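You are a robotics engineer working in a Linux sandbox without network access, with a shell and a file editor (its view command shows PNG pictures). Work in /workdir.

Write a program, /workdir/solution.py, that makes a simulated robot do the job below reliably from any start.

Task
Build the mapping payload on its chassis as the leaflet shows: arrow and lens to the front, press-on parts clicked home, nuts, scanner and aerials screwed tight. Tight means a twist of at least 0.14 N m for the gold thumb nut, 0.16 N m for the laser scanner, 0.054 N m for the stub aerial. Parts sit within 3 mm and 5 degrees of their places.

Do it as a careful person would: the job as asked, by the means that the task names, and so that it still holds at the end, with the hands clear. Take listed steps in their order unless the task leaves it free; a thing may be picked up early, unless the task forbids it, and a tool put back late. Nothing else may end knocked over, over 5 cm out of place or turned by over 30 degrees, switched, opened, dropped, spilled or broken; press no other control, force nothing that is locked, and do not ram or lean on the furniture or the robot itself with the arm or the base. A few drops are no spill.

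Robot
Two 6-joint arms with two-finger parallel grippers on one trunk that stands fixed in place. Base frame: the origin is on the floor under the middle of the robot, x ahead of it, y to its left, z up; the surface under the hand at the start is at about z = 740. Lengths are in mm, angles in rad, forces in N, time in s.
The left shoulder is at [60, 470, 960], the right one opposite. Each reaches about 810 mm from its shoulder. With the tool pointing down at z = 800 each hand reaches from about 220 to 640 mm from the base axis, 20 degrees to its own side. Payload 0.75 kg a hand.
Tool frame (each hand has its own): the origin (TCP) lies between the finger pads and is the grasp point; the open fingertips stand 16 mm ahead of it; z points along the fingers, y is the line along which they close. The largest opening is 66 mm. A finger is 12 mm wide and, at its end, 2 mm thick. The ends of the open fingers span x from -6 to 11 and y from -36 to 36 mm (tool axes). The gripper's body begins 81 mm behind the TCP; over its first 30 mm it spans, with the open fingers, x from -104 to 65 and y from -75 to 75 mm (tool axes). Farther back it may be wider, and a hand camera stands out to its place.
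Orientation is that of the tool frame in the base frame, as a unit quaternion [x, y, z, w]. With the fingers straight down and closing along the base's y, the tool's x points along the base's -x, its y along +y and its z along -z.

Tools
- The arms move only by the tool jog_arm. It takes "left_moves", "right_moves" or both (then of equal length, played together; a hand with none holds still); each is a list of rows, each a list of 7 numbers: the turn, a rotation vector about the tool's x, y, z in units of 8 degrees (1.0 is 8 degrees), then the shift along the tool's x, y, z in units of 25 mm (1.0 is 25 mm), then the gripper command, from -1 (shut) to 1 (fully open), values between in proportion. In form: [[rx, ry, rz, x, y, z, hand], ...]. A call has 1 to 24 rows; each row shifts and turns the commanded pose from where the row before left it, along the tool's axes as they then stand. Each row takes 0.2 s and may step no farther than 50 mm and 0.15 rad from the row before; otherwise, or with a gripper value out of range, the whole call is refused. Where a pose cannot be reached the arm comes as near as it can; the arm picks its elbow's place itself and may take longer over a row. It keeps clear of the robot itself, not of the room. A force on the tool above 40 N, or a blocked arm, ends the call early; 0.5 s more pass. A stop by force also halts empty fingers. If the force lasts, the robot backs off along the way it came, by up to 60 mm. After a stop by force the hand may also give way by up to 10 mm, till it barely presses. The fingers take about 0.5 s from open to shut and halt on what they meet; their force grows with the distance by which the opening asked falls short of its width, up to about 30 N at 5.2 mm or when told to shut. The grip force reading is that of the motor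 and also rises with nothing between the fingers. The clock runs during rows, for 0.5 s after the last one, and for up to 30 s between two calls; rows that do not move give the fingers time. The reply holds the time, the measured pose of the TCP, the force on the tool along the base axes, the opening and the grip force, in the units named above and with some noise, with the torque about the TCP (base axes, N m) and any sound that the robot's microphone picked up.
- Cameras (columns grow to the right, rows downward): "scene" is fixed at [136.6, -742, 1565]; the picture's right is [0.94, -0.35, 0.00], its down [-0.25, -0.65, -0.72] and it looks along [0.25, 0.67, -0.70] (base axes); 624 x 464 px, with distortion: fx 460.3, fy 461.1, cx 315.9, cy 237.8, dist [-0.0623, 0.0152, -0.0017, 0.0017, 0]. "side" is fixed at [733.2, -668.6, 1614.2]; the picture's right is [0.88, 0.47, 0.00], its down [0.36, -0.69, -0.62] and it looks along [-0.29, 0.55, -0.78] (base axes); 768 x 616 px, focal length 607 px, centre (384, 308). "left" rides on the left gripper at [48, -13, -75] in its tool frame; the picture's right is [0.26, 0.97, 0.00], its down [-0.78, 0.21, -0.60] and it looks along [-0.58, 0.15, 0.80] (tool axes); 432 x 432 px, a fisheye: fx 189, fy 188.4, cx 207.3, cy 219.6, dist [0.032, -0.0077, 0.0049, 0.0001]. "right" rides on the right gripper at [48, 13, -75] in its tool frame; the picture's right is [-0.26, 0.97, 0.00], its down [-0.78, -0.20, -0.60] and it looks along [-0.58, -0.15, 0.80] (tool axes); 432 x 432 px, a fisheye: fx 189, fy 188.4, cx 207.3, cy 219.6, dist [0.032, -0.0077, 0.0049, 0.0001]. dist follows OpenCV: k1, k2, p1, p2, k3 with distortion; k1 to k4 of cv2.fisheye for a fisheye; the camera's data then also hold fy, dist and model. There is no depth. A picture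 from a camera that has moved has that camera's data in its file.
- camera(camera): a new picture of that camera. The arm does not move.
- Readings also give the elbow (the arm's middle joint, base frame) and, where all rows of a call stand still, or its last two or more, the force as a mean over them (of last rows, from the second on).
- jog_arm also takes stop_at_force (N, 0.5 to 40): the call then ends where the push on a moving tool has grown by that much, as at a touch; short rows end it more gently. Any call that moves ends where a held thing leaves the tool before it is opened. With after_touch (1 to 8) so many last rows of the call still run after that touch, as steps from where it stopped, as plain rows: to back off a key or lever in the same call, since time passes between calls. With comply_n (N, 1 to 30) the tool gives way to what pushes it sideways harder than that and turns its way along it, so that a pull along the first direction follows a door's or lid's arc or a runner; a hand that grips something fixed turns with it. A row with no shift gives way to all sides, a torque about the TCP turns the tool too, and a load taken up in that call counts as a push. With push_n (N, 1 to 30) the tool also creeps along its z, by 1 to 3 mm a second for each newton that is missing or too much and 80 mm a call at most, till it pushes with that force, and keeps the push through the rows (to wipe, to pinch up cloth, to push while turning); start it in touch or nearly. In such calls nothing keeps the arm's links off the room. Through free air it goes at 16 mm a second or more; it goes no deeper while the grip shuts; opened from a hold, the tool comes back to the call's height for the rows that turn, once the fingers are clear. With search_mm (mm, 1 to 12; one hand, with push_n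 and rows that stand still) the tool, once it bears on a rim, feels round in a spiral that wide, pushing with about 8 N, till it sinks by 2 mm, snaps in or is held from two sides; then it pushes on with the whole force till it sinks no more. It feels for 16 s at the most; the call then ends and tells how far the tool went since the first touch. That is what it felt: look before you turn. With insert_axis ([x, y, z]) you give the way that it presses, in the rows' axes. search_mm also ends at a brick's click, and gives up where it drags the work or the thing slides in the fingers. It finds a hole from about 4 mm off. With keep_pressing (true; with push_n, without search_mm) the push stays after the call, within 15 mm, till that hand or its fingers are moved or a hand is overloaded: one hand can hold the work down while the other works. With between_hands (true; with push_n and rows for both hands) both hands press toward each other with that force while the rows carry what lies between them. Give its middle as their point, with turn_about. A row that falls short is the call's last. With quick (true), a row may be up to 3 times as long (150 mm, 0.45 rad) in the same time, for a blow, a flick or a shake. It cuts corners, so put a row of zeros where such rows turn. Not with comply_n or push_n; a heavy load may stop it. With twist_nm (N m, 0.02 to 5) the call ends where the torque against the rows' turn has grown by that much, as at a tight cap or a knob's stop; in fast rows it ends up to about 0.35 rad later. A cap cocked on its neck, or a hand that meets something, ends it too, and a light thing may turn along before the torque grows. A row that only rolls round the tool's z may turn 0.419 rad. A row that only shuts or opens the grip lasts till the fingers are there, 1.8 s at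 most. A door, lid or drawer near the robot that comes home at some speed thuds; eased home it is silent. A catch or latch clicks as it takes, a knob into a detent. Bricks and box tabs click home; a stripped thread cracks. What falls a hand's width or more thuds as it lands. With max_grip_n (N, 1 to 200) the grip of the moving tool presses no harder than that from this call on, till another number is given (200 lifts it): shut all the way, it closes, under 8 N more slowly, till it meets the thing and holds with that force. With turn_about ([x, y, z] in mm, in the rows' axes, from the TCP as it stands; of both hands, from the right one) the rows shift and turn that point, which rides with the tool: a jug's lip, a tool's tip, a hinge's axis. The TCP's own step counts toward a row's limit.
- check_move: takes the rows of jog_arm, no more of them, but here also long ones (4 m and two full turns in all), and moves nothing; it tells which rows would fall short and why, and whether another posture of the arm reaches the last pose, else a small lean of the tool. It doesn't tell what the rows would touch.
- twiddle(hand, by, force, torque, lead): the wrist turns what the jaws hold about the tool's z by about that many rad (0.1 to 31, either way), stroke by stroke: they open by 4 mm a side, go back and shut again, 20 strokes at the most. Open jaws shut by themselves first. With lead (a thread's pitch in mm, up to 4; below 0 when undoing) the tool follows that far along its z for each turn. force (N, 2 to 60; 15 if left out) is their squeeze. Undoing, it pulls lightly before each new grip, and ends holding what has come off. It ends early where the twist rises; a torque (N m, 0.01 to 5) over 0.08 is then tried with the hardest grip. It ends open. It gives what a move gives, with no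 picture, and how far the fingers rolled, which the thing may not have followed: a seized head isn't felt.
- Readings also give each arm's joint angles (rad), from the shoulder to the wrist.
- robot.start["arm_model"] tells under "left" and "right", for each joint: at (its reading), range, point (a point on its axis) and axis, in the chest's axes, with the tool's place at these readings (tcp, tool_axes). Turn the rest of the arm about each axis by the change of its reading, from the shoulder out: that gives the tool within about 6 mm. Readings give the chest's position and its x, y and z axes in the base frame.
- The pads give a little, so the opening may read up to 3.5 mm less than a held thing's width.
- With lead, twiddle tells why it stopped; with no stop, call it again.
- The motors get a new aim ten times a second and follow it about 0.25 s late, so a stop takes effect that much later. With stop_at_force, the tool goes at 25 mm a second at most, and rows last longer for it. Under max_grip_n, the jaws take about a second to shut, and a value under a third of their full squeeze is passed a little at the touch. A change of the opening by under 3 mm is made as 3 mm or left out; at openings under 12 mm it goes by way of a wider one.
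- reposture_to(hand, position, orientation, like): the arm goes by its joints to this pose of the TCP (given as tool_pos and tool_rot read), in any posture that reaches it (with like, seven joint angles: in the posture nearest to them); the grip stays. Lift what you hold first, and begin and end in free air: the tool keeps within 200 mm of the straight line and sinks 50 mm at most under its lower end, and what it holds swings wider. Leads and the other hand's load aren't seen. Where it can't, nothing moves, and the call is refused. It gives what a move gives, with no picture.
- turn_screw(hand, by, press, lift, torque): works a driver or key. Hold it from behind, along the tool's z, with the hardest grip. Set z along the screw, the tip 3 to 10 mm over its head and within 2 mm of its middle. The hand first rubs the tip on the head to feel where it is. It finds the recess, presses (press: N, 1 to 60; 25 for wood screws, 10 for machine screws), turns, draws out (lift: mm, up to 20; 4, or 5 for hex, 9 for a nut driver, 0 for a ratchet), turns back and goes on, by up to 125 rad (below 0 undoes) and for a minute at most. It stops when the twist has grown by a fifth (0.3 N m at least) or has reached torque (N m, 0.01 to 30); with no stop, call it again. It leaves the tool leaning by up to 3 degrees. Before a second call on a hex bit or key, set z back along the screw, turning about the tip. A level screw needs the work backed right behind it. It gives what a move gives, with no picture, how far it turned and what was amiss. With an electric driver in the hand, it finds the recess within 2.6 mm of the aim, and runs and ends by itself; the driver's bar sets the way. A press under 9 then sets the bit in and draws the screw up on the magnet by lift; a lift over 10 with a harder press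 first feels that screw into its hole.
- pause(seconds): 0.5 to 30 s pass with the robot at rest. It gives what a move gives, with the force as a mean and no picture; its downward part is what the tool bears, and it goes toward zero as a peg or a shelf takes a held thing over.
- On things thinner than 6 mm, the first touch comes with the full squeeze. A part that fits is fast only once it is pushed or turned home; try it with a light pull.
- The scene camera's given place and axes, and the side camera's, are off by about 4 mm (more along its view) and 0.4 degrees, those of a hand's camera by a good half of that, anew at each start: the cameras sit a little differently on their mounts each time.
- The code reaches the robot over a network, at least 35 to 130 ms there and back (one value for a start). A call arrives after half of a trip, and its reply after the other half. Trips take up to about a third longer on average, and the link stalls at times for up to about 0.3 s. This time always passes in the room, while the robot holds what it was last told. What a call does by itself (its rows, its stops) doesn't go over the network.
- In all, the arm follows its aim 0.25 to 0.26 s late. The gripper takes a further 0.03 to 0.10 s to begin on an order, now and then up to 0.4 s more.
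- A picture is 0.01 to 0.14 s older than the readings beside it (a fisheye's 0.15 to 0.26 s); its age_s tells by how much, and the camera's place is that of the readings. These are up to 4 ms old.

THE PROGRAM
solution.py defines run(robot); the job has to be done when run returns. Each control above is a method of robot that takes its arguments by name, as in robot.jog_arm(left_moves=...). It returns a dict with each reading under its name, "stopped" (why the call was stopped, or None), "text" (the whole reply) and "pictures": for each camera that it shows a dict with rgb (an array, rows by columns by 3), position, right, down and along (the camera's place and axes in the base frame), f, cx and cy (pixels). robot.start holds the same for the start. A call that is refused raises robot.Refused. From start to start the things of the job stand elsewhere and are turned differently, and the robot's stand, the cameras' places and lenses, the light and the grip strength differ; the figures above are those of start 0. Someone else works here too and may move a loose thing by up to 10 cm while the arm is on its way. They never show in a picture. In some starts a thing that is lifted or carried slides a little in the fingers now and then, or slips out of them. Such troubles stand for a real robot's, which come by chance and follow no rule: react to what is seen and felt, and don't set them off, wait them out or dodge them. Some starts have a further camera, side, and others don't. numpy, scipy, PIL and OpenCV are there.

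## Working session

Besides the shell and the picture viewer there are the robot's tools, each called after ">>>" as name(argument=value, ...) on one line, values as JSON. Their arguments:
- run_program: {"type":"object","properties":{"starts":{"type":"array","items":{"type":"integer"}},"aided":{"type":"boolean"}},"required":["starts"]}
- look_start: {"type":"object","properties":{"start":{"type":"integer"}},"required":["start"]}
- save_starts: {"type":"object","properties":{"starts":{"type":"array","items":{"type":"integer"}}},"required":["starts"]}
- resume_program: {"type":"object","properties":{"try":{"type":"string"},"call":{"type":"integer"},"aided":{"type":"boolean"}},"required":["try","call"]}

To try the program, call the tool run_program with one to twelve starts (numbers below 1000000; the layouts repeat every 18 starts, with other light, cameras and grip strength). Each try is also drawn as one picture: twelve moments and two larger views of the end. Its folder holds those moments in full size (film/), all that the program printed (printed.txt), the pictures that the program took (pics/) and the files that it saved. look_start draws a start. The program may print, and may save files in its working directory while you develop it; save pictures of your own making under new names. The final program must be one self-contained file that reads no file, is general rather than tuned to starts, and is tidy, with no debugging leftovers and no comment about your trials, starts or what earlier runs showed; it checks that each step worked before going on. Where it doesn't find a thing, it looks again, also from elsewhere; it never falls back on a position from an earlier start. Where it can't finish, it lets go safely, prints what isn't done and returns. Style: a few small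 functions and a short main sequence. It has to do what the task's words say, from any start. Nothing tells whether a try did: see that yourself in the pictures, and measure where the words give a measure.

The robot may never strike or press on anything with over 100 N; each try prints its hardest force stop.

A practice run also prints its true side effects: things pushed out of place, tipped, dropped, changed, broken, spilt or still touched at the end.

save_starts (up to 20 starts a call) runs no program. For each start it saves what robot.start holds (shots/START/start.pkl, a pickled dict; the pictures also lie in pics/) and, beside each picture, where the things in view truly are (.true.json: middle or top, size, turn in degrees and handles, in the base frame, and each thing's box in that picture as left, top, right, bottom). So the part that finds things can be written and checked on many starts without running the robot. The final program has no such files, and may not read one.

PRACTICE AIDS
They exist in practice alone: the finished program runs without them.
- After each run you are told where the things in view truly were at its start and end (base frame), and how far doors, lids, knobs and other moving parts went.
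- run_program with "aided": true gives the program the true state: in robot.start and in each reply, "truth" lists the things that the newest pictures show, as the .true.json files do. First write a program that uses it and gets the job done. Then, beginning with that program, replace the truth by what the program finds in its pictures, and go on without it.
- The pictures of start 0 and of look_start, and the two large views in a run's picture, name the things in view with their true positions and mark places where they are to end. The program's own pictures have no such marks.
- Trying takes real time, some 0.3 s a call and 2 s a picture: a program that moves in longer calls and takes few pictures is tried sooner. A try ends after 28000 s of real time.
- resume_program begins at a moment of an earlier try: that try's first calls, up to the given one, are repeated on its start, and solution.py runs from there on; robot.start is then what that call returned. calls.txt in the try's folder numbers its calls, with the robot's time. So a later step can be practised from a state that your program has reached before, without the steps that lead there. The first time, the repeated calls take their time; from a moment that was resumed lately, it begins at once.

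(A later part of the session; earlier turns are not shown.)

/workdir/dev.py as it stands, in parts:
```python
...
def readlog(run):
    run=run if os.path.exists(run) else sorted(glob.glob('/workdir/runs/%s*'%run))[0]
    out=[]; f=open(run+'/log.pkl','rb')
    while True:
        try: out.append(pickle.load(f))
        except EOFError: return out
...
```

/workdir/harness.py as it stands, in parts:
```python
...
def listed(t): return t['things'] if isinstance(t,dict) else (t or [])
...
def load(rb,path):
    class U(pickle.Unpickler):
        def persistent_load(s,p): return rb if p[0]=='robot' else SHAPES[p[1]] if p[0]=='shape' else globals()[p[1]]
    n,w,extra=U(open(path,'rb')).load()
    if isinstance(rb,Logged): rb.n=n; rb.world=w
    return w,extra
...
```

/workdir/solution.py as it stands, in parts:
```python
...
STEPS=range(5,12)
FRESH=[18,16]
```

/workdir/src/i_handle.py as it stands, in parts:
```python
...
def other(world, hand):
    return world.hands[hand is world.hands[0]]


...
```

>>> run_program(starts=[6], aided=true)

```text
start 6: the program ran to its end; ended at 485 s after 228 calls; force stops 0; side effects: none; picture: runs/024_start6/film.png
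truly, at the start (base frame, mm): sensor deck middle [616.0, 322.0, 771.0], turned 89.0 degrees; red heat sink middle [341.0, 262.0, 749.0], turned 42.0 degrees; orange motion sensor middle [434.0, 271.0, 750.0], turned 25.0 degrees; blue bridge middle [615.0, -339.0, 767.0], turned 81.0 degrees; blue damper middle [307.0, 114.0, 748.0], turned 92.0 degrees; blue damper middle [428.0, 405.0, 748.0], turned 98.0 degrees; blue damper middle [565.0, 84.0, 748.0], turned 10.0 degrees; blue damper middle [609.0, 41.0, 748.0], turned -172.0 degrees; computer board middle [308.0, -38.0, 748.0], turned 19.0 degrees; small fan middle [228.0, 120.0, 746.0], turned -96.0 degrees; white camera middle [513.0, -322.0, 751.0], turned -97.0 degrees; gold thumb nut middle [421.0, -224.0, 746.0], turned 168.0 degrees; gold thumb nut middle [324.0, -261.0, 746.0], turned -121.0 degrees; laser scanner middle [317.0, -329.0, 766.0], turned -58.0 degrees; red data drive middle [238.0, -430.0, 746.0], turned -52.0 degrees; stub aerial middle [472.0, -301.0, 787.0], turned -90.0 degrees
truly, at the end (base frame, mm): sensor deck middle [616.0, 322.0, 771.0], turned 89.0 degrees; red heat sink middle [341.0, 262.0, 749.0], turned 42.0 degrees; orange motion sensor middle [434.0, 271.0, 750.0], turned 25.0 degrees; blue bridge middle [615.0, -339.0, 767.0], turned 81.0 degrees; blue damper middle [307.0, 114.0, 748.0], turned 92.0 degrees; blue damper middle [428.0, 405.0, 748.0], turned 98.0 degrees; blue damper middle [565.0, 84.0, 748.0], turned 10.0 degrees; blue damper middle [609.0, 41.0, 748.0], turned -172.0 degrees; computer board middle [308.0, -38.0, 748.0], turned 19.0 degrees; small fan middle [228.0, 120.0, 746.0], turned -96.0 degrees; white camera middle [513.0, -322.0, 751.0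], turned -97.0 degrees; gold thumb nut middle [421.0, -224.0, 746.0], turned 168.0 degrees; gold thumb nut middle [324.0, -261.0, 746.0], turned -121.0 degrees; laser scanner middle [317.0, -329.0, 766.0], turned -58.0 degrees; red data drive middle [401.0, 0.0, 788.0], turned 90.0 degrees; stub aerial middle [513.0, -62.0, 810.0], turned 60.0 degrees
```

>>> resume_program(try="runs/022_start6", call=317, aided=true)

```text
start 6: the program ran to its end; ended at 1458 s after 488 calls; force stops 8, the hardest at 44 N; side effects: none; picture: runs/025_start6/film.png
truly, at the start (base frame, mm): sensor deck middle [616.0, 322.0, 771.0], turned 89.0 degrees; red heat sink middle [341.0, 262.0, 749.0], turned 42.0 degrees; orange motion sensor middle [434.0, 271.0, 750.0], turned 25.0 degrees; blue bridge middle [615.0, -339.0, 767.0], turned 81.0 degrees; blue damper middle [307.0, 114.0, 748.0], turned 92.0 degrees; blue damper middle [428.0, 405.0, 748.0], turned 98.0 degrees; blue damper middle [565.0, 84.0, 748.0], turned 10.0 degrees; blue damper middle [609.0, 41.0, 748.0], turned -172.0 degrees; computer board middle [308.0, -38.0, 748.0], turned 19.0 degrees; small fan middle [228.0, 120.0, 746.0], turned -96.0 degrees; white camera middle [513.0, -322.0, 751.0], turned -97.0 degrees; gold thumb nut middle [421.0, -224.0, 746.0], turned 168.0 degrees; gold thumb nut middle [324.0, -261.0, 746.0], turned -121.0 degrees; laser scanner middle [317.0, -329.0, 766.0], turned -58.0 degrees; red data drive middle [238.0, -430.0, 746.0], turned -52.0 degrees; stub aerial middle [472.0, -301.0, 787.0], turned -90.0 degrees
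truly, at the end (base frame, mm): sensor deck middle [455.0, 1.0, 814.0], turned -90.0 degrees; red heat sink middle [455.0, 0.0, 805.0], turned 90.0 degrees; orange motion sensor middle [454.0, 80.0, 796.0], turned -90.0 degrees; blue bridge middle [455.0, 0.0, 813.0], turned 90.0 degrees; blue damper middle [436.0, 96.0, 777.0], turned 52.0 degrees; blue damper middle [436.0, -96.0, 777.0], turned 150.0 degrees; blue damper middle [474.0, 96.0, 777.0], turned 104.0 degrees; blue damper middle [474.0, -96.0, 777.0], turned 139.0 degrees; computer board middle [455.0, 0.0, 795.0], turned 90.0 degrees; small fan middle [455.0, 0.0, 816.0], turned 0.0 degrees; white camera middle [447.0, -77.0, 801.0], turned -90.0 degrees; gold thumb nut middle [455.0, -55.0, 839.0], turned -33.0 degrees; gold thumb nut middle [324.0, -261.0, 746.0], turned -121.0 degrees; laser scanner middle [317.0, -329.0, 766.0], turned -58.0 degrees; red data drive middle [238.0, -430.0, 746.0], turned -52.0 degrees; stub aerial middle [472.0, -301.0, 787.0], turned -90.0 degrees
```

```bash
cd /workdir; ls -la --time-style=full-iso runs/024* runs/025* | grep -E "runs|log.pkl|ck_step|notes"; cut -c1-230 runs/024*/notes.txt
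```

```text
runs/024_start6:
-rw-r--r--  1 agent agent   209812 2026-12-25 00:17:14.152886744 +0000 ck_step16.pkl
-rw-r--r--  1 agent agent   209810 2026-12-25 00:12:56.112079100 +0000 ck_step18.pkl
-rw-r--r--  1 agent agent 28827776 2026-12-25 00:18:32.620889612 +0000 log.pkl
-rw-r--r--  1 agent agent     7689 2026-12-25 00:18:27.791054090 +0000 notes.txt
runs/025_start6:
-rw-r--r--  1 agent agent   210261 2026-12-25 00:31:47.153968494 +0000 ck_step10.pkl
-rw-r--r--  1 agent agent   210256 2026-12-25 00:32:59.031647650 +0000 ck_step11.pkl
-rw-r--r--  1 agent agent   210183 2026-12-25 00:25:54.042960751 +0000 ck_step5.pkl
-rw-r--r--  1 agent agent   210189 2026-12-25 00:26:46.060907646 +0000 ck_step6.pkl
-rw-r--r--  1 agent agent   210259 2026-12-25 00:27:55.125919824 +0000 ck_step7.pkl
-rw-r--r--  1 agent agent   210415 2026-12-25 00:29:00.676912567 +0000 ck_step8.pkl
-rw-r--r--  1 agent agent   210285 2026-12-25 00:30:23.166738140 +0000 ck_step9.pkl
-rw-r--r--  1 agent agent 50964294 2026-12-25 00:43:07.127017765 +0000 log.pkl
-rw-r--r--  1 agent agent    14802 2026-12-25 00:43:01.809984962 +0000 notes.txt
24 62s left [  44.62   -2.53   -3.98 -122.36   37.42   -8.04] [-0.88 -0.75 -2.81]
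43 107s right [ 16.51   1.25   0.69 -55.93  12.53 -31.51] [ 1.52 -0.37 -1.05]
43 107s CHECKPOINT step18 call 43
43 107s PLAN aerial 2.65 right True [ 0.24 -0.24 -0.94] [-0.09  0.33 -0.94] [ 0.24 -0.91 -0.34]
50 117s take aerial right miss [-0.72 -0.4  -0.66] gap 11.90 of 13.50
52 119s held 0.55 [-0.45  0.41 -0.04 -0.83 -0.64  0.11] gap 11.90
52 119s CHECKPOINT held18 call 52
67 140s sweep -0.24 (-1.0 -1.4 4.9) (-1.0 -1.3 4.9) (-1.1 -1.4 5.0) (-1.0 -1.4 4.8) (-1.1 -1.3 4.8) (-1.4 -1.4 4.8) (-1.4 -1.5 4.6) []
69 143s sink [-0.87 -1.24  4.89] [7.82 5.4  4.55]
70 143s CHECKPOINT on18 call 70
70 143s SCREW sweep 135 offset [-1.14 -0.94  4.87]
71 147s stroke 0 [-0.77  0.09 -0.31  0.25  0.15 -0.22] lag [-0.4   5.4  13.9   5.93 -7.65 -0.42] T [0.14 0.19 0.01] F [-3.  -2.5  3.6] 11.90 [] 
72 150s stroke 0 [-0.76  1.16 -0.59  0.53  0.09 -0.15] lag [  1.95  -9.37  22.68   1.62 -12.05   2.29] T [ 0.24 -0.09  0.07] F [-11.8 -13.7   5.7] 11.90 [] 
76 159s   look 0.60 0.57 [-0.3   0.03  3.34] TRUE [513.0, -62.0, 812.0] yaw -76.0 tilt 0
76 159s CHECKPOINT screw_aerial_0 call 76
78 165s stroke 1 [-0.55  0.57 -1.55  0.33  0.05 -0.38] lag [  0.37  17.37  16.63   3.82 -10.64   4.44] T [0.39 0.03 0.  ] F [-3.8 -4.2 -1. ] 12.20 [] 
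79 168s stroke 1 [-0.22  0.64 -2.05  0.51  0.16 -0.17] lag [  0.45   3.16  23.49   4.97 -12.8    1.37] T [ 0.36 -0.2   0.09] F [-13.9 -14.5   0. ] 12.20 [] 
83 177s   look 0.61 0.58 [-0.54 -0.08  3.74] TRUE [513.0, -62.0, 812.0] yaw 149.0 tilt 0
85 182s stroke 2 [-0.42  0.53 -1.01  0.33  0.06 -0.21] lag [-0.23 16.8  15.76  5.6  -9.24 -0.1 ] T [0.36 0.04 0.01] F [-4.9 -5.  -1.7] 11.90 [] 
86 186s stroke 2 [-0.06  0.97 -1.38  0.48  0.14  0.08] lag [  0.72   3.11  21.43   4.7  -12.05  -3.16] T [ 0.28 -0.34  0.09] F [-13.1 -14.2   0.1] 11.90 [] 
90 195s   look 0.61 0.58 [-0.67 -0.17  3.68] TRUE [513.0, -62.0, 811.0] yaw 14.0 tilt 0
92 200s stroke 3 [ 0.29  0.92 -0.87  0.35  0.07 -0.21] lag [-0.71 19.4  10.24  6.39 -6.5  -1.13] T [ 0.4   0.   -0.02] F [-5.4 -5.  -3. ] 12.20 [] 
93 204s stroke 3 [ 0.26  0.87 -1.41  0.49 -0.01  0.05] lag [  0.8    1.98  24.26   2.58 -15.05  -1.19] T [ 0.3  -0.01  0.08] F [-13.1 -13.5   1.1] 12.20 [] 
97 213s   look 0.60 0.56 [-0.75 -0.23  3.85] TRUE [513.0, -62.0, 811.0] yaw -123.0 tilt 0
97 213s CHECKPOINT screw_aerial_3 call 97
99 218s stroke 4 [ 0.32  1.23 -1.01  0.46  0.01 -0.33] lag [-0.31 19.37 11.25  6.03 -9.39  1.76] T [0.35 0.03 0.  ] F [-5.  -6.  -0.8] 11.90 [] 
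100 222s stroke 4 [ 0.46  0.56 -1.38  0.51  0.07 -0.26] lag [-0.07  4.94 17.97  3.84 -9.85  1.7 ] T [ 0.32 -0.07  0.06] F [-11.4 -13.2   0.5] 11.90 [] 
104 231s   look 0.61 0.59 [-0.81 -0.28  3.19] TRUE [513.0, -62.0, 811.0] yaw 103.0 tilt 0
106 236s stroke 5 [ 0.55  1.42 -1.25  0.41  0.04 -0.35] lag [-0.21 21.43  7.87  5.6  -7.07  2.31] T [ 0.4  -0.06  0.  ] F [-5.2 -4.4  0.1] 12.20 [] 
107 240s stroke 5 [ 0.83  1.1  -1.42  0.52  0.23 -0.25] lag [-0.65 12.75  2.02  6.78 -0.97 -2.75] T [ 0.19 -0.23  0.04] F [ -9.2 -10.2   2.3] 12.20 [] 
111 249s   look 0.61 0.57 [-0.87 -0.31  3.08] TRUE [513.0, -62.0, 811.0] yaw -36.0 tilt 0
113 254s stroke 6 [ 0.61  1.36 -2.12  0.34  0.06 -0.25] lag [-0.35 23.39  6.98  5.62 -7.12  0.28] T [ 0.4  -0.05 -0.01] F [-4.7 -4.9 -1.7] 11.90 [] 
114 258s stroke 6 [ 0.62  1.16 -2.42  0.56  0.22  0.04] lag [-0.5   9.23 12.36  6.75 -9.61 -4.78] T [ 0.18 -0.06  0.05] F [-11.7 -13.6   2.2] 11.90 [] 
118 267s   look 0.61 0.58 [-0.91 -0.35  2.98] TRUE [513.0, -62.0, 810.0] yaw -168.0 tilt 0
118 267s CHECKPOINT screw_aerial_6 call 118
120 272s stroke 7 [ 0.74  1.74 -1.75  0.63 -0.02  0.01] lag [ -1.56  21.26  10.84  11.52 -13.77  -7.79] T [ 0.21 -0.09 -0.04] F [-3.6 -2.5 -0.6] 11.90 [] 
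121 276s stroke 7 [ 1.42  0.86 -2.11  0.46  0.11  0.17] lag [-1.08 10.54  9.27  4.44 -8.68 -7.84] T [ 0.28 -0.12  0.22] F [-13.7 -15.9   1.1] 12.20 [] 
125 285s   look 0.61 0.59 [-0.95 -0.39  2.76] TRUE [513.0, -62.0, 810.0] yaw 60.0 tilt 0
127 290s stroke 8 [ 0.14  1.33 -2.66  0.05 -0.07  0.56] lag [  0.24  23.5    8.45   5.18  -7.62 -13.83] T [ 0.16 -0.02  0.16] F [-5.4 -6.1 -0.2] 11.90 [] 
128 294s stroke 8 [ 0.4   1.25 -2.96  0.25  0.26  0.3 ] lag [ 0.8  13.84  5.53  4.11 -4.24 -9.89] T [ 0.27 -0.16  0.22] F [-12.7 -15.6   0.1] 12.20 [] 
132 303s   look 0.61 0.58 [-0.99 -0.4   2.71] TRUE [513.0, -62.0, 810.0] yaw 60.0 tilt 0
134 308s stroke 9 [ 0.6   1.6  -2.59  0.16 -0.02  0.76] lag [ -1.11  24.83   5.71   9.92  -7.14 -21.  ] T [ 0.21 -0.03  0.19] F [-6.7 -6.4 -1.9] 11.90 [] 
135 312s stroke 9 [ 1.7   0.58 -2.86  0.31  0.19  0.17] lag [ -1.52  15.73   1.52   4.07  -3.67 -10.05] T [ 0.25 -0.09  0.18] F [-14.5 -15.6   1.7] 12.20 [] 
139 321s   look 0.61 0.58 [-1.02 -0.43  2.74] TRUE [513.0, -62.0, 810.0] yaw 60.0 tilt 0
139 321s CHECKPOINT screw_aerial_9 call 139
141 326s stroke 10 [ 0.63  1.76 -2.54  0.24  0.02  0.54] lag [ -0.99  25.02   5.26  10.08  -7.27 -16.86] T [0.04 0.13 0.19] F [-1.5 -1.1  0. ] 11.90 [] 
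142 330s stroke 10 [ 1.96  0.66 -2.84  0.12  0.35  0.18] lag [ -1.72  24.39 -15.92   4.67   8.39 -14.92] T [ 0.24 -0.17  0.2 ] F [-13.5 -17.7   1.1] 12.20 [] 
146 339s   look 0.62 0.58 [-1.05 -0.45  2.7 ] TRUE [513.0, -62.0, 810.0] yaw 60.0 tilt 0
148 344s stroke 11 [ 0.76  1.87 -2.66  0.13 -0.12  0.82] lag [ -0.54  25.55   4.83   8.18  -7.83 -20.7 ] T [0.16 0.02 0.21] F [-6.6 -7.  -1.7] 11.90 [] 
149 348s stroke 11 [ 2.65  0.25 -2.7   0.32  0.05  0.27] lag [ -2.59  15.28   2.32   2.33  -6.47 -11.76] T [ 0.27 -0.16  0.21] F [-13.2 -16.5   1.8] 12.20 [] 
153 357s   look 0.61 0.59 [-1.06 -0.47  2.79] TRUE [513.0, -62.0, 810.0] yaw 60.0 tilt 0
155 362s stroke 12 [ 1.35  2.17 -3.53  0.07 -0.1   0.53] lag [ -0.05  30.02  -0.92   5.11  -5.33 -13.77] T [0.29 0.04 0.18] F [-4.6 -5.  -0.1] 11.90 [] 
156 366s stroke 12 [ 1.71  1.17 -3.73  0.27  0.22 -0.04] lag [ -0.76  23.89 -11.8    4.13   3.4   -7.83] T [ 0.29 -0.11  0.19] F [-14.6 -15.6  -0.3] 12.20 [] 
160 375s   look 0.62 0.58 [-1.08 -0.47  2.91] TRUE [513.0, -62.0, 810.0] yaw 60.0 tilt 0
160 375s CHECKPOINT screw_aerial_12 call 160
162 380s stroke 13 [ 1.73  2.22 -3.06  0.14 -0.19  0.63] lag [ -0.63  29.18  -0.46   5.91  -7.11 -16.51] T [0.01 0.19 0.22] F [2.6 1.2 0.5] 11.90 [] 
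163 384s stroke 13 [ 2.27  0.31 -3.48  0.27  0.11  0.3 ] lag [ -2.09  15.92   3.59   2.43  -7.19 -11.56] T [ 0.3  -0.15  0.22] F [-13.8 -15.6   2.2] 12.20 [] 
167 393s   look 0.61 0.59 [-1.1  -0.48  2.84] TRUE [513.0, -62.0, 810.0] yaw 60.0 tilt 0
168 395s CHECKPOINT step16 call 168
168 395s PLAN drive 4.98 right False [-0.33 -0.26 -0.91] [ 0.06 -0.42 -0.91] [ 0.13 -0.9   0.42]
180 414s take drive right miss [-0.92 -0.64  0.13] gap 32.60 of 34
182 417s held 0.66 [-0.56 -0.08  0.98 -0.18  1.28 -0.15] gap 32.60
187 426s set down [ 2.25  0.98 -0.81  0.02 -0.29  0.05]
191 430s lies 0.76
191 430s PLAN drive 1.01 right True [-0.08  0.57 -0.82] [ 0.82  0.   -0.57] [0.57 0.   0.82]
202 444s take drive right miss [-2.07 -0.05 -0.18] gap 32.60 of 34
204 446s held 0.57 [-0.52 -0.54 -0.06  0.22  0.25  0.59] gap 33.00
204 446s CHECKPOINT held16 call 204
216 464s sweep 0.50 (-1.2 0.1 11.1) (-1.1 0.1 10.9) (-0.8 -0.2 8.9) (-0.5 0.3 3.1) []
218 466s sink [ 0.68 -0.11  1.28] [-0.33  0.67  7.01]
219 468s push 6 [-0.06 -0.14 -0.34  0.05 -0.09 -0.09] [-3.07 -5.94 13.69] [] 
220 469s push 9 [-0.15 -0.12 -0.52 -0.09 -0.12  0.02] [-2.64 -5.98 17.27] [] 
221 471s push 12 [-0.35 -0.35 -1.5  -0.15 -0.04  0.  ] [-2.24 -6.22 20.94] ['snap'] 
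222 471s pressed [-0.26  0.45 -0.05] TRUE [401.0, 0.0, 788.0] yaw 90.0 tilt 1
226 475s built True 0.61 0.57 [-0.46 -0.04  0.01  0.03  0.18 -0.  ] TRUE [401.0, 0.0, 788.0] yaw 90.0 tilt 0
226 475s CHECKPOINT end call 226
```

```bash
cd /workdir && cut -c1-250 runs/025*/notes.txt | grep -v CHECKPOINT | sed 's/stopped in row.*/STOP/'
```

```text
325 539s push 6 [ 0.71  0.32 -0.29  0.36  0.02 -0.07] [ 2.44  3.06 16.11] [] 
326 541s push 9 [ 0.75  0.38 -0.5   0.38  0.01 -0.13] [ 2.23  1.88 21.48] [] 
327 542s push 12 [ 0.8   0.25 -0.55  0.41 -0.06 -0.11] [-2.36 -1.21 24.96] [] 
328 544s push 15 [ 0.69  0.15 -0.61  0.39  0.   -0.02] [-6.05 -4.3  24.69] [] 
329 545s push 18 [ 0.82  0.22 -0.79  0.45 -0.01  0.11] [ 0.95  1.96 30.73] [] 
330 547s push 21 [ 0.71  0.34  0.24  0.59 -0.03  0.04] [ 3.86  3.81 38.31] [] STOP
333 550s False 0.65 TRUE [455.0, 0.0, 814.0] yaw -90.0 tilt 0
333 550s PLAN board 2.72 right True [ 0.24  0.08 -0.97] [-0.    0.26 -0.97] [ 0.01 -0.97 -0.26]
344 566s take board right miss [0.38 0.95 0.54] gap 44.20 of 45
346 568s held 0.66 [-0.59 -0.36  0.16 -0.06 -0.    0.55] gap 44.20
357 582s sweep 0.10 (-1.3 -0.1 5.5) (-1.3 -0.1 5.5) (-1.1 -0.1 5.3) (-0.9 -0.1 2.4) []
358 584s push 6 [ 0.29  0.37 -0.26 -0.    0.01 -0.08] [-1.35 -2.14 10.68] [] 
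359 585s push 9 [ 0.47  0.36 -0.41 -0.04  0.05  0.09] [-2.58 -3.15 14.12] [] 
360 586s push 12 [ 0.45  0.44 -0.39 -0.2  -0.1   0.2 ] [-3.07 -3.54 18.52] [] 
361 588s push 15 [ 0.5   0.5  -0.65 -0.2  -0.11  0.19] [-0.75 -1.1  22.91] [] 
362 588s pressed [-0.04  0.2   1.74] TRUE [455.0, 0.0, 796.0] yaw 90.0 tilt 0
366 592s loose 0.58 0.67 [ 0.23  0.4   1.48  0.02 -0.13  0.22] TRUE [455.0, 1.0, 796.0] yaw 90.0 tilt 0
371 601s push 6 [ 0.    0.05 -0.34  0.17 -0.03 -0.17] [-5.18 -7.77 14.45] [] 
372 603s push 9 [-0.13 -0.3  -1.61  0.18 -0.04 -0.4 ] [ 0.32  1.93 18.5 ] ['snap'] 
375 606s built True 0.61 0.58 [ 0.17  0.21  1.56 -0.12 -0.09  0.17] TRUE [455.0, 0.0, 795.0] yaw 90.0 tilt 0
375 606s PLAN heat sink 0.64 left True [-0.25 -0.23 -0.94] [ 0.   -0.34 -0.94] [ 0.01 -0.94  0.34]
388 631s take heat sink left miss [ 0.88 -0.25  0.97] gap 44.20 of 40
390 633s held 0.48 [ 0.41  0.13 -0.14  0.58  0.03 -0.44] gap 44.20
400 646s sweep -0.02 (-1.5 0.0 6.8) (-1.5 0.0 6.4) (-1.1 0.1 4.5) []
402 649s sink [ 0.04 -0.09  0.26] [-7.46  9.58  5.43]
403 650s push 6 [ 0.11 -0.21 -0.13 -0.13  0.04 -0.01] [-7.92 10.47 11.58] [] 
404 651s push 9 [ 0.25 -0.35 -0.3  -0.1   0.08  0.17] [-5.33  7.59 16.27] [] 
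405 653s push 12 [ 0.14 -0.51 -2.37 -0.    0.19  0.15] [-5.94  7.9  17.23] [] 
406 654s push 15 [-0.04 -0.55 -4.34  0.05  0.52  0.19] [-6.07  7.74 19.34] [] 
407 654s pressed [ 1.38 -0.59 -4.14] TRUE [455.0, -1.0, 805.0] yaw 90.0 tilt 0
411 658s loose 0.43 0.44 [ 0.04 -0.42 -0.07 -0.13 -0.25 -0.13] TRUE [455.0, -1.0, 805.0] yaw 90.0 tilt 0
423 686s push 6 [ 0.05 -0.13 -0.38  0.01 -0.18 -0.06] [ 1.06  2.43 14.02] [] 
424 687s push 9 [ 0.06 -0.13 -0.46 -0.06 -0.25  0.01] [ 1.57  2.92 17.62] [] 
425 689s push 12 [ 0.17 -0.09 -0.67  0.04 -0.24 -0.06] [ 0.73  0.7  21.75] [] 
426 690s push 15 [ 0.05 -0.15 -0.64 -0.02 -0.22 -0.08] [-1.34 -1.6  23.79] [] 
427 692s push 18 [ 0.18 -0.08 -0.88  0.13 -0.21 -0.27] [ 3.62  6.2  28.41] [] 
428 693s push 21 [ 0.26 -0.2  -1.16  0.09 -0.21 -0.23] [-0.23 -0.16 31.94] [] 
429 694s push 24 [ 0.24 -0.21 -1.26  0.01 -0.21 -0.07] [-1.49 -2.71 34.83] [] 
432 697s built False 0.34 0.48 [ 0.05 -0.44  0.   -0.14 -0.16 -0.08] TRUE [455.0, -1.0, 805.0] yaw 90.0 tilt 0
432 697s PLAN fan 1.28 left True [-0.42  0.04 -0.91] [ 0.01 -0.42 -0.91] [ 0.   -0.91  0.42]
444 722s take fan left miss [ 0.39 -0.11  0.82] gap 38.80 of 40
446 724s held 0.70 [ 0.41  0.08 -0.55  0.43  0.61  0.26] gap 38.80
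463 743s sweep 0.42 (-1.7 0.2 3.7) (-1.5 0.3 3.8) (-1.0 0.3 3.8) (-0.7 0.2 3.6) (0.5 0.4 3.6) (0.5 0.4 3.6) (0.6 0.6 3.5) (0.7 0.7 3.6) (1.4 0.8 3.3) ['pop']
464 743s pressed [1.03 0.44 3.25] TRUE [456.0, -2.0, 817.0] yaw 0.0 tilt 1
468 747s loose 0.47 0.49 [-0.23  0.45  0.7  -0.   -0.02  0.02] TRUE [456.0, -1.0, 817.0] yaw 0.0 tilt 0
480 774s push 6 [ 0.08  0.3  -1.57  0.13 -0.14  0.21] [-0.86  1.19 17.25] ['snap'] 
483 776s built True 0.42 None [-0.23  0.45  0.71 -0.   -0.02  0.02] TRUE [456.0, -1.0, 816.0] yaw 0.0 tilt 0
483 776s PLAN camera 6.33 right False [-0.17  0.02 -0.98] [-0.02 -0.17 -0.98] [-0.12 -0.98  0.17]
491 792s take camera right miss [ 0.15  0.81 -0.2 ] gap 39.10 of 40.40
493 794s held 0.63 [-0.35 -0.38  0.18 -1.64 -0.48 -0.42] gap 39.10
499 805s set down [12.15  3.72 14.15  0.29 -3.01  1.12]
503 809s lies 0.68
503 809s PLAN camera 2.59 right True [ 0.02  0.42 -0.91] [-0.    0.91 -0.42] [ 0.   -0.42 -0.91]
513 826s take camera right miss [-0.71  0.06 -0.77] gap 38.80 of 40.40
515 828s held 0.64 [-1.67  0.05  2.76 -0.22 -5.42  0.18] gap 38.80
532 852s sweep 0.29 (-1.6 0.0 2.7) (-1.2 0.1 2.5) (-1.2 0.1 2.5) (-0.9 -0.0 2.5) (-0.1 -0.2 2.3) (-0.0 -0.1 2.3) (0.1 -0.0 2.1) (0.4 0.3 2.1) []
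533 854s push 6 [ 0.06 -0.01 -0.12 -0.13  0.16  0.02] [-10.95  -9.18  16.15] [] 
534 855s push 9 [ 0.15  0.09 -0.27 -0.11  0.17  0.02] [-6.57 -7.55 18.49] [] 
535 857s push 12 [-0.13 -0.61 -1.23 -0.3   0.34  0.02] [-8.77 -8.39 21.04] ['snap'] 
536 857s pressed [-0.33  0.3   0.48] TRUE [448.0, -77.0, 801.0] yaw -90.0 tilt 1
540 861s built True 0.59 0.62 [-0.35  0.19  0.43  0.35  0.33 -0.31] TRUE [447.0, -78.0, 801.0] yaw -90.0 tilt 0
540 861s PLAN motion sensor 1.15 left True [-0. -0. -1.] [ 0.  0. -1.] [ 0. -1. -0.]
554 886s take motion sensor left miss [ 4.5  -2.84  3.1 ] gap 20.70 of 22
556 888s held 0.53 [-0.24 -0.05  0.3   1.11  0.66  0.05] gap 20.70
571 913s sweep 0.10 (-3.8 -0.5 4.8) (-3.8 -0.5 4.8) (-3.9 -0.4 4.8) (-3.1 -0.2 4.8) (-2.5 -0.2 4.8) (-2.1 0.8 0.6) []
572 914s push 6 [ 0.06 -0.05 -0.18  0.26  0.26  0.11] [-6.24  7.51  8.14] [] 
573 916s push 9 [ 0.29 -0.36 -0.47  0.06  0.23 -0.18] [ 3.9  -3.93 16.34] [] 
574 917s push 12 [ 0.37 -0.35 -0.47  0.06  0.22 -0.17] [ 0.72 -0.65 19.07] [] 
575 918s push 15 [ 0.41 -0.21 -0.59  0.06  0.22 -0.16] [ 2.61 -2.56 21.41] [] 
576 918s pressed [-0.51  0.3  -0.23] TRUE [455.0, 79.0, 796.0] yaw -90.0 tilt 2
580 923s loose 0.59 0.59 [-0.15  0.35  0.52 -0.15  0.04  0.04] TRUE [455.0, 80.0, 796.0] yaw -90.0 tilt 0
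588 939s push 6 [ 0.41 -0.44 -0.39 -0.14 -0.    0.15] [-6.17  7.22 15.59] [] 
589 941s push 9 [ 0.57 -0.45 -0.51 -0.17 -0.05  0.17] [-7.04  8.77 21.22] [] 
590 942s push 12 [ 0.56 -0.49 -0.4  -0.27  0.12  0.09] [-6.2   7.97 23.35] [] 
591 943s push 15 [ 0.59 -0.52 -0.54 -0.33  0.13  0.07] [-2.69  4.47 28.83] [] 
592 945s push 18 [ 0.63 -0.55 -0.57 -0.26  0.07 -0.01] [-6.72  8.44 31.25] [] 
595 948s built False 0.61 0.65 [-0.21  0.47  0.21 -0.02 -0.03  0.19] TRUE [455.0, 79.0, 796.0] yaw -90.0 tilt 0
595 948s PLAN bridge 0.73 right True [ 0.05  0.34 -0.94] [ 0.    0.35 -0.94] [-0.    0.94  0.35]
609 970s take bridge right miss [-0.41 -0.59  0.12] gap 47.30 of 48
611 972s held 0.69 [-0.18 -0.04  0.13 -0.1   0.04 -0.17] gap 47.30
623 986s sweep -0.13 (-1.3 0.5 58.7) (-1.0 0.2 58.6) (-1.2 0.3 58.5) (-0.6 0.3 57.9) (-1.3 -0.0 52.9) []
625 989s sink [-1.23  0.16 43.51] [ 5.19  6.51 -3.21]
627 991s sink [-1.45  0.27 32.31] [0.5  0.73 2.42]
629 994s sink [-1.18  0.58 21.6 ] [4.54 4.3  3.07]
631 996s sink [-1.11  0.13 11.53] [4.4  3.66 3.3 ]
633 999s sink [-0.98  0.19  1.73] [0.35 0.56 4.51]
634 1000s push 6 [ 0.38  0.   -0.54  0.22  0.28 -0.07] [-4.81 -4.57  9.01] [] 
635 1002s push 9 [ 0.52  0.15 -1.01  0.39  0.39 -0.01] [ 4.21  3.07 16.23] [] 
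636 1003s push 12 [ 0.55  0.05 -1.    0.32  0.31  0.04] [-7.12 -6.44 16.37] [] 
637 1004s push 15 [ 0.52  0.12 -1.27  0.32  0.32  0.04] [ 3.6   3.5  24.25] [] 
638 1004s pressed [-0.62  0.32  0.85] TRUE [454.0, 0.0, 813.0] yaw 90.0 tilt 0
642 1008s loose 0.69 0.64 [-0.46 -0.36  0.82 -0.16 -0.27  0.04] TRUE [454.0, 0.0, 813.0] yaw 90.0 tilt 0
643 1008s built False 0.69 0.64 [-0.48 -0.39  0.96 -0.21 -0.26  0.05] TRUE [454.0, 0.0, 813.0] yaw 90.0 tilt 0
643 1008s PLAN nut 2.18 right True [ 0. -0. -1.] [ 0.01 -0.   -1.  ] [1.   0.   0.01]
650 1018s take nut right miss [-0.87  0.18 -0.47] gap 17.70 of 20
652 1020s held 0.53 [-0.49 -0.09 -0.37 -0.73  0.65  0.06] gap 17.70
666 1042s sweep -0.22 (-2.3 -0.4 13.7) (-2.3 -0.3 13.6) (-2.2 -0.3 13.6) (-1.3 -0.3 12.9) (-0.7 -0.3 6.2) []
668 1045s sink [-0.03 -0.21  5.92] [3.05 3.84 2.66]
669 1045s SCREW sweep 240 offset [-0.11 -0.08  5.65]
671 1052s stroke 0 [-0.2  -0.64 -0.29 -0.44  0.07  0.34] lag [ 4.31 -5.57  0.87 -2.93  3.08 -2.14] T [ 0.28 -0.01  0.05] F [-12.8 -13.4  -2.4] 17.70 [] 
673 1059s stroke 0 [ 0.3  -0.4  -0.85 -0.24  0.18  0.49] lag [ 2.77  5.1  -5.91  1.04  4.74 -6.31] T [ 0.06 -0.25  0.05] F [-6.7 -5.9  0.2] 17.70 [] 
678 1074s   look 0.43 0.52 [0.05 0.04 4.75] TRUE [455.0, -56.0, 843.0] yaw 143.0 tilt 0
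681 1083s stroke 1 [ 0.   -1.06 -3.49 -0.55  0.46  0.17] lag [ 2.28 12.25 -3.39  0.63  6.63 -1.72] T [ 0.21 -0.05  0.01] F [ -8.6 -10.1  -0.2] 17.30 [] 
683 1090s stroke 1 [-0.41  1.4  -4.78 -0.4   0.14  0.7 ] lag [ 6.67 23.8  -9.45 -1.95  2.09 -5.9 ] T [-0.2   0.1   0.08] F [11.8 12.1  1.7] 17.30 [] 
688 1105s   look 0.41 0.52 [-0.05  0.05  4.56] TRUE [455.0, -56.0, 842.0] yaw -81.0 tilt 0
691 1113s stroke 2 [-0.17 -1.39 -3.04 -0.83  0.59  0.55] lag [  2.75  15.72 -11.48  -1.17  16.15  -7.94] T [-0.08  0.29  0.04] F [-3.5 -4.3  0.3] 17.30 [] 
693 1121s stroke 2 [-0.36  1.17 -3.17 -0.33  0.48  0.74] lag [  4.59  25.88 -18.75   3.    12.69  -9.12] T [-0.28  0.24  0.07] F [ 9.4 10.3  3.1] 17.30 [] 
698 1136s   look 0.39 0.53 [-0.12  0.05  4.29] TRUE [455.0, -55.0, 842.0] yaw 53.0 tilt 0
701 1144s stroke 3 [-0.6  -3.42 -4.03 -1.18  1.02  0.16] lag [  0.41  17.5  -11.41   0.12  23.91  -3.94] T [-0.12  0.47  0.08] F [-7.4 -9.8  0. ] 17.30 [] 
703 1152s stroke 3 [-0.63  2.33 -3.77 -0.26  0.35  0.34] lag [  6.57  26.97 -18.9    2.4    9.04  -0.11] T [-0.25  0.22  0.09] F [5.2 6.3 0.1] 17.30 [] 
708 1166s   look 0.39 0.52 [-0.16  0.08  3.74] TRUE [455.0, -55.0, 841.0] yaw -172.0 tilt 0
711 1175s stroke 4 [-0.31 -3.46 -3.2  -1.44  1.26  0.11] lag [ -0.02  25.79 -30.08   0.17  40.49  -3.98] T [-0.21  0.4   0.07] F [-3.9 -5.5  3.2] 17.30 [] 
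713 1182s stroke 4 [-0.18  2.26 -3.11 -0.41  0.54  0.31] lag [  5.7   33.44 -33.54   3.01  21.44  -0.16] T [-0.11  0.28  0.04] F [4.2 6.9 1.7] 17.30 [] 
718 1197s   look 0.41 0.52 [-0.18  0.1   3.19] TRUE [455.0, -55.0, 841.0] yaw -34.0 tilt 0
721 1206s stroke 5 [ 0.68 -3.91 -3.23 -1.41  1.2   0.01] lag [ -1.7   26.76 -31.87  -0.18  40.22  -3.88] T [-0.22  0.52  0.02] F [-4.2 -5.8  3.7] 17.70 [] 
723 1213s stroke 5 [ 0.67  2.57 -3.13 -0.29  0.41  0.5 ] lag [  5.13  34.94 -36.43   2.71  19.91  -4.05] T [0.   0.12 0.05] F [-4.1 -1.2  0.6] 17.30 [] 
728 1228s   look 0.42 0.52 [-0.2   0.08  2.77] TRUE [455.0, -55.0, 840.0] yaw 123.0 tilt 0
731 1236s stroke 6 [ 0.16 -2.95 -2.19 -1.41  1.32  0.18] lag [ -0.34  29.99 -41.58   1.18  48.12  -5.75] T [-0.27  0.46  0.04] F [-4.3 -4.3  4.7] 17.70 [] 
733 1243s stroke 6 [ 0.91  1.94 -2.05 -0.46  0.49  0.35] lag [  4.4   36.16 -42.36   1.71  27.57  -1.93] T [-0.3   0.29  0.09] F [7.7 8.6 6.1] 17.30 [] 
738 1258s   look 0.42 0.54 [-0.22  0.07  2.15] TRUE [455.0, -55.0, 840.0] yaw -90.0 tilt 0
741 1266s stroke 7 [ 0.35 -6.1  -3.33 -1.74  2.24 17.9 ] lag [0. 0. 0. 0. 0. 0.] T [ 0.19 -0.15 -0.04] F [-5.8 -5.8  0.1] 17.70 [] STOP
743 1274s stroke 7 [-3.35  4.34 -4.53  0.28  0.37  1.89] lag [ 10.2   17.75   1.45   8.91  -7.95 -24.82] T [ 0.3  -0.31  0.11] F [-4.9 -1.5 -1.4] 17.70 [] 
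748 1289s   look 0.45 0.52 [-0.24  0.05  1.88] TRUE [455.0, -56.0, 839.0] yaw 38.0 tilt 0
751 1298s stroke 8 [-0.45 -1.55 -1.65 -0.44  0.64  1.09] lag [  1.12   7.13   0.23   3.95   8.37 -19.42] T [0.2  0.06 0.08] F [-11.2 -10.3  -0.3] 18.70 [] 
753 1305s stroke 8 [-0.34  1.44 -1.62  0.12  0.3   1.26] lag [  3.83  16.55  -6.03   6.13   1.69 -19.59] T [ 0.2  -0.25  0.  ] F [-7.5 -6.2 -0.2] 18.40 [] 
758 1320s   look 0.42 0.52 [-0.25  0.06  1.3 ] TRUE [455.0, -55.0, 839.0] yaw 155.0 tilt 0
761 1328s stroke 9 [-0.54 -2.48 -1.95 -0.68  0.85  0.91] lag [  0.19   9.7   -3.6    3.75  15.21 -17.38] T [ 0.11 -0.02  0.06] F [-17.6 -18.9  -0.7] 17.30 [] 
763 1336s stroke 9 [-0.56  2.14 -1.81  0.05  0.48  2.11] lag [  4.6   22.99 -17.74   7.14  10.31 -33.56] T [ 0.21 -0.14  0.33] F [-7.1 -4.  -1.2] 18.40 [] 
768 1350s   look 0.43 0.51 [-0.25  0.07  1.03] TRUE [455.0, -55.0, 839.0] yaw -25.0 tilt 0
770 1356s stroke 10 [  4.49 -15.99   1.17  -2.18   1.83  41.09] lag [0. 0. 0. 0. 0. 0.] T [ 0.09 -0.17 -0.02] F [-5.8 -6.  -0.4] 0.00 [] STOP
771 1359s stroke 10 [  3.27 -12.28   2.14  -0.48   2.79 120.9 ] lag [0. 0. 0. 0. 0. 0.] T [ 0.08 -0.17  0.  ] F [-6.5 -6.6  1.6] 0.00 [] STOP
774 1362s   look 0.11 0.31 [-0.24  0.07  1.02] TRUE [461.0, -55.0, 841.0] yaw -33.0 tilt 6
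778 1376s stroke 11 [ 9.25 -7.49  2.27 -0.5  -0.82 -0.23] lag [-11.71  -0.85   2.69 -15.19  -2.67  -6.62] T [ 0.08 -0.2   0.02] F [ -8.9 -14.1  -2.7] 0.00 [] 
780 1383s stroke 11 [ 11.01 -11.53   1.23  -0.97  -0.94  -0.19] lag [-16.28   4.62   7.08 -22.83  -1.68 -10.8 ] T [-0.28  0.17  0.15] F [9.2 0.7 5.3] 0.00 [] 
785 1398s   look 0.41 0.53 [-0.23  0.09  0.77] TRUE [455.0, -55.0, 839.0] yaw -32.0 tilt 0
787 1404s stroke 12 [  3.15 -18.    -4.27  -2.65   2.15  31.72] lag [0. 0. 0. 0. 0. 0.] T [-0.18  0.13  0.02] F [-3.5 -5.8 -0.5] 0.00 [] STOP
788 1406s stroke 12 [  2.14 -14.65  -3.32  -0.07   4.06 127.74] lag [0. 0. 0. 0. 0. 0.] T [ 0.12 -0.14  0.01] F [-2.1 -1.2  3.5] 0.00 [] STOP
791 1410s   look 0.36 0.45 [-0.26  0.04  0.29] TRUE [458.0, -55.0, 840.0] yaw -33.0 tilt 3
795 1423s stroke 13 [ 8.79 -6.91  1.13 -0.41 -0.75 -0.1 ] lag [-11.09   0.06   4.71 -13.31  -6.    -8.45] T [-0.08  0.02  0.04] F [ 4.  -2.3  1.2] 0.00 [] 
797 1431s stroke 13 [ 10.27 -11.17   1.13  -1.03  -0.87  -0.06] lag [-14.96   5.01   6.71 -22.7   -0.06 -11.62] T [-0.33  0.14  0.1 ] F [ 7.7 -0.7  4.6] 0.00 [] 
802 1445s   look 0.41 0.53 [-0.26  0.07  0.65] TRUE [455.0, -55.0, 839.0] yaw -33.0 tilt 0
```

View /workdir/runs/025_start6/film.png

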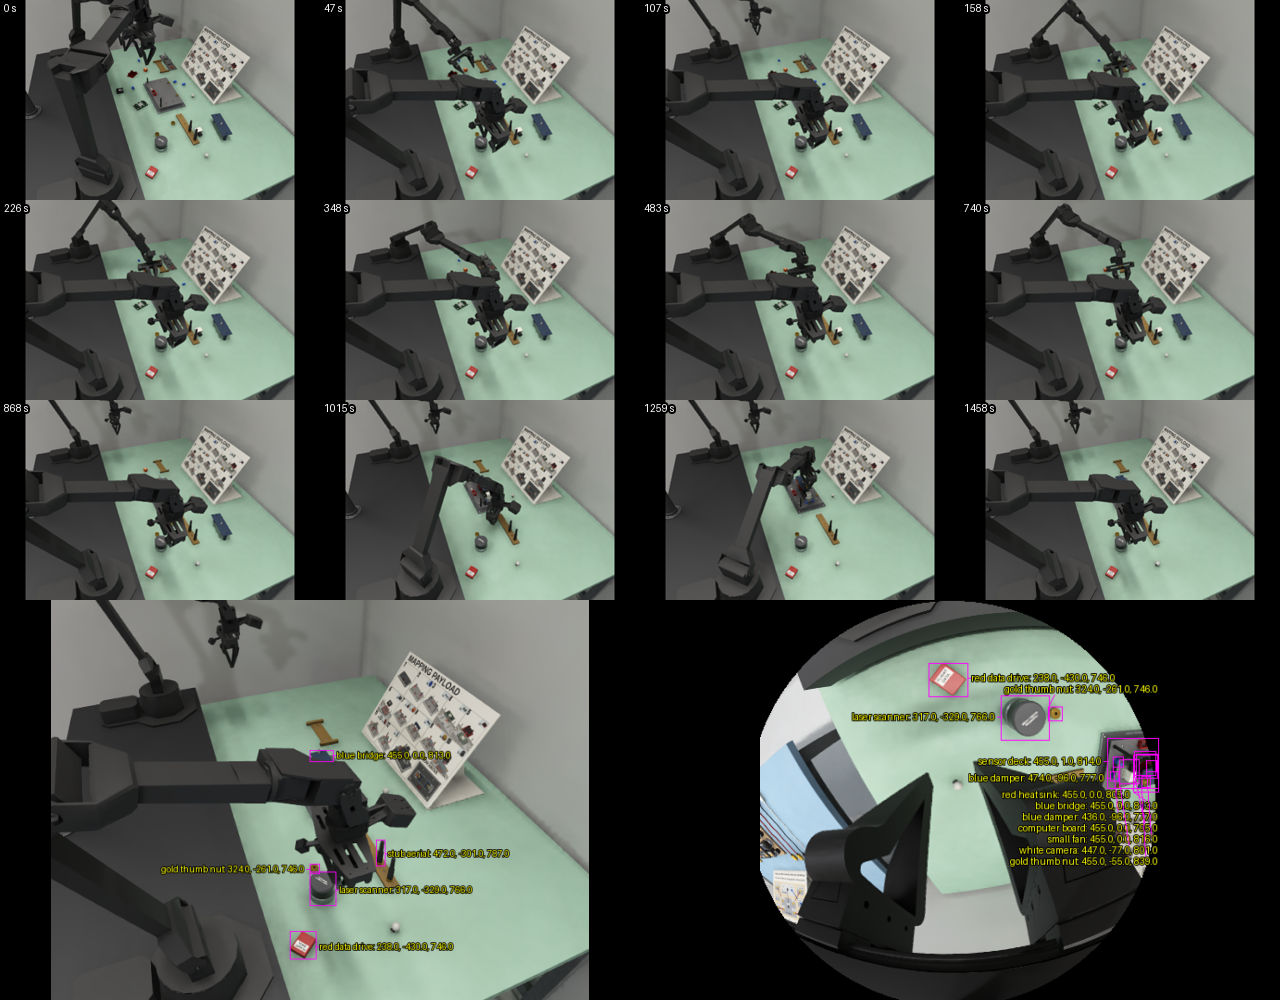

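```bash
cd /workdir
python3 - <<'EOF'
from dev import *
for run in ('022_start6','025_start6','024_start6'):
    log=readlog(run)
    for r in log:
        p=r.get('reply')
        if p and (p.get('heard') or 'heard' in p.get('text','')): print(run,r['n'],r['what'],repr(p.get('heard')),[l for l in p['text'].split('\n') if 'heard' in l or 'sound' in l])
log=readlog('025_start6')
c=[r for r in log if r['what']=='camera' and r['n']<=643][-1]
print(c['reply'].keys()); print(c['reply']['text'][:300])
t=c['reply']['truth']; print(type(t), [x for x in listed(t) if 'deck' in x['name'] or 'sensor' in x['name']])
st=[r for r in log if r.get('reply') and r['reply'].get('stopped')]
print(st[0]['reply']['stopped'])
EOF
grep built runs/022_start6/notes.txt; python3 -c "
import json;d=json.load(open('/workdir/shots/0/pics/000_scene.true.json'));print(type(d), d.keys() if isinstance(d,dict) else d[0])"; ls start0 start0/pics runs/025_start6 | head -60
```

```text
022_start6 93 jog_arm 'snap' ['heard: snap']
022_start6 132 jog_arm 'snap' ['heard: snap']
022_start6 226 jog_arm 'snap' ['heard: snap']
022_start6 258 jog_arm 'snap' ['heard: snap']
022_start6 372 jog_arm 'snap' ['heard: snap']
025_start6 372 jog_arm 'snap' ['heard: snap']
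025_start6 463 jog_arm 'pop' ['heard: pop']
025_start6 465 jog_arm 'snap' ['heard: snap']
025_start6 480 jog_arm 'snap' ['heard: snap']
025_start6 535 jog_arm 'snap' ['heard: snap']
024_start6 221 jog_arm 'snap' ['heard: snap']
dict_keys(['stopped', 'text', 'taken', 'truth', 'pictures'])
taken
<class 'list'> [{'name': 'sensor deck', 'centre': [455.0, 0.0, 814.0], 'size': [212.0, 58.0, 63.0], 'yaw': -90.0, 'tilt': 0, 'foot_top_z': [782.0, 845.0]}, {'name': 'orange motion sensor', 'centre': [454.0, 79.0, 796.0], 'size': [20.0, 22.0, 20.0], 'yaw': -90.0, 'tilt': 0, 'foot_top_z': [786.0, 806.0]}]
stopped in row 4 (right hand): the force on the tool passed its limit at 42 N (the readings are from after the stop); the commanded pose is now the measured one
96 186s built True 0.51 0.39 [ 0.42  0.29  1.26 -0.06  0.12 -0.  ]
137 241s built True 0.54 0.57 [ 0.04 -0.04  0.31 -0.09  0.05  0.  ]
229 390s built True 0.53 None [-0.05 -0.16  0.75  0.08  0.16  0.  ]
263 440s built True 0.67 0.63 [ 0.08  0.01  0.19 -0.09 -0.06  0.  ]
349 570s built False 0.55 0.51 [-0.13  0.4   0.7   0.17  0.05 -0.02]
377 605s built True 0.60 0.65 [ 0.03  0.26  0.84  0.21 -0.03  0.05]
<class 'dict'> dict_keys(['time_s', 'things'])
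runs/025_start6:
calls.txt
ck_end.pkl
ck_held10.pkl
ck_held11.pkl
ck_held5.pkl
ck_held6.pkl
ck_held7.pkl
ck_held8.pkl
ck_held9.pkl
ck_loose10.pkl
ck_loose5.pkl
ck_loose6.pkl
ck_loose7.pkl
ck_loose9.pkl
ck_on11.pkl
ck_screw_nut_0.pkl
ck_screw_nut_12.pkl
ck_screw_nut_3.pkl
ck_screw_nut_6.pkl
ck_screw_nut_9.pkl
ck_step10.pkl
ck_step11.pkl
ck_step5.pkl
ck_step6.pkl
ck_step7.pkl
ck_step8.pkl
ck_step9.pkl
film
film.png
log.pkl
notes.txt
pics
printed.txt
solution.py

start0:
pics

start0/pics:
000_left.json
000_left.png
000_right.json
000_right.png
000_scene.json
000_scene.png
000_side.json
000_side.png
```

```bash
cd /workdir && python3 - <<'EOF'
from dev import *
seen={}
for run in ('022_start6','025_start6','024_start6'):
    log=readlog(run)
    for r in log:
        p=r.get('reply')
        if p and r['what']=='camera' and p.get('truth'):
            for t in listed(p['truth']):
                if abs(t['centre'][0]-455)<65 and abs(t['centre'][1])<120 and t['tilt']<1:
                    seen.setdefault((t['name'],tuple(t['size'])),{}).setdefault((tuple(t['foot_top_z']),t['centre'][2]),[]).append(r['n'])
for k,v in seen.items():
    print(k,{a:(b[0],b[-1],len(b)) for a,b in v.items() if len(b)>1 or 'nut' in k[0]})
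EOF
```

```text
('blue damper', (16.0, 16.0, 22.0)) {((767.0, 789.0), 778.0): (82, 221, 4), ((766.0, 788.0), 777.0): (96, 802, 504)}
('sensor deck', (212.0, 58.0, 63.0)) {((782.0, 845.0), 814.0): (314, 802, 98)}
('computer board', (70.0, 45.0, 17.0)) {((799.0, 816.0), 808.0): (363, 350, 2), ((786.0, 803.0), 795.0): (373, 802, 75), ((787.0, 804.0), 796.0): (362, 368, 3)}
('red heat sink', (62.0, 46.0, 18.0)) {((796.0, 814.0), 805.0): (407, 802, 66)}
('small fan', (40.0, 40.0, 12.0)) {((811.0, 823.0), 817.0): (468, 473, 2), ((810.0, 822.0), 816.0): (483, 802, 53)}
('white camera', (22.0, 40.0, 30.0)) {((786.0, 816.0), 801.0): (540, 802, 39)}
('orange motion sensor', (20.0, 22.0, 20.0)) {((786.0, 806.0), 796.0): (580, 802, 31)}
('blue bridge', (132.0, 48.0, 54.0)) {((786.0, 840.0), 813.0): (638, 802, 22)}
('gold thumb nut', (20.0, 20.0, 13.0)) {((837.0, 850.0), 843.0): (669, 669, 1), ((836.0, 849.0), 843.0): (678, 678, 1), ((836.0, 849.0), 842.0): (688, 688, 1), ((835.0, 848.0), 842.0): (698, 698, 1), ((835.0, 848.0), 841.0): (708, 708, 1), ((834.0, 847.0), 841.0): (718, 718, 1), ((834.0, 847.0), 840.0): (728, 728, 1), ((833.0, 846.0), 840.0): (738, 738, 1), ((833.0, 846.0), 839.0): (748, 748, 1), ((832.0, 845.0), 839.0): (758, 802, 4)}
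('stub aerial', (14.0, 14.0, 78.0)) {((773.0, 851.0), 812.0): (70, 83, 3), ((772.0, 850.0), 811.0): (90, 111, 4), ((771.0, 849.0), 810.0): (118, 226, 22)}
('red data drive', (34.0, 12.0, 44.0)) {}
```

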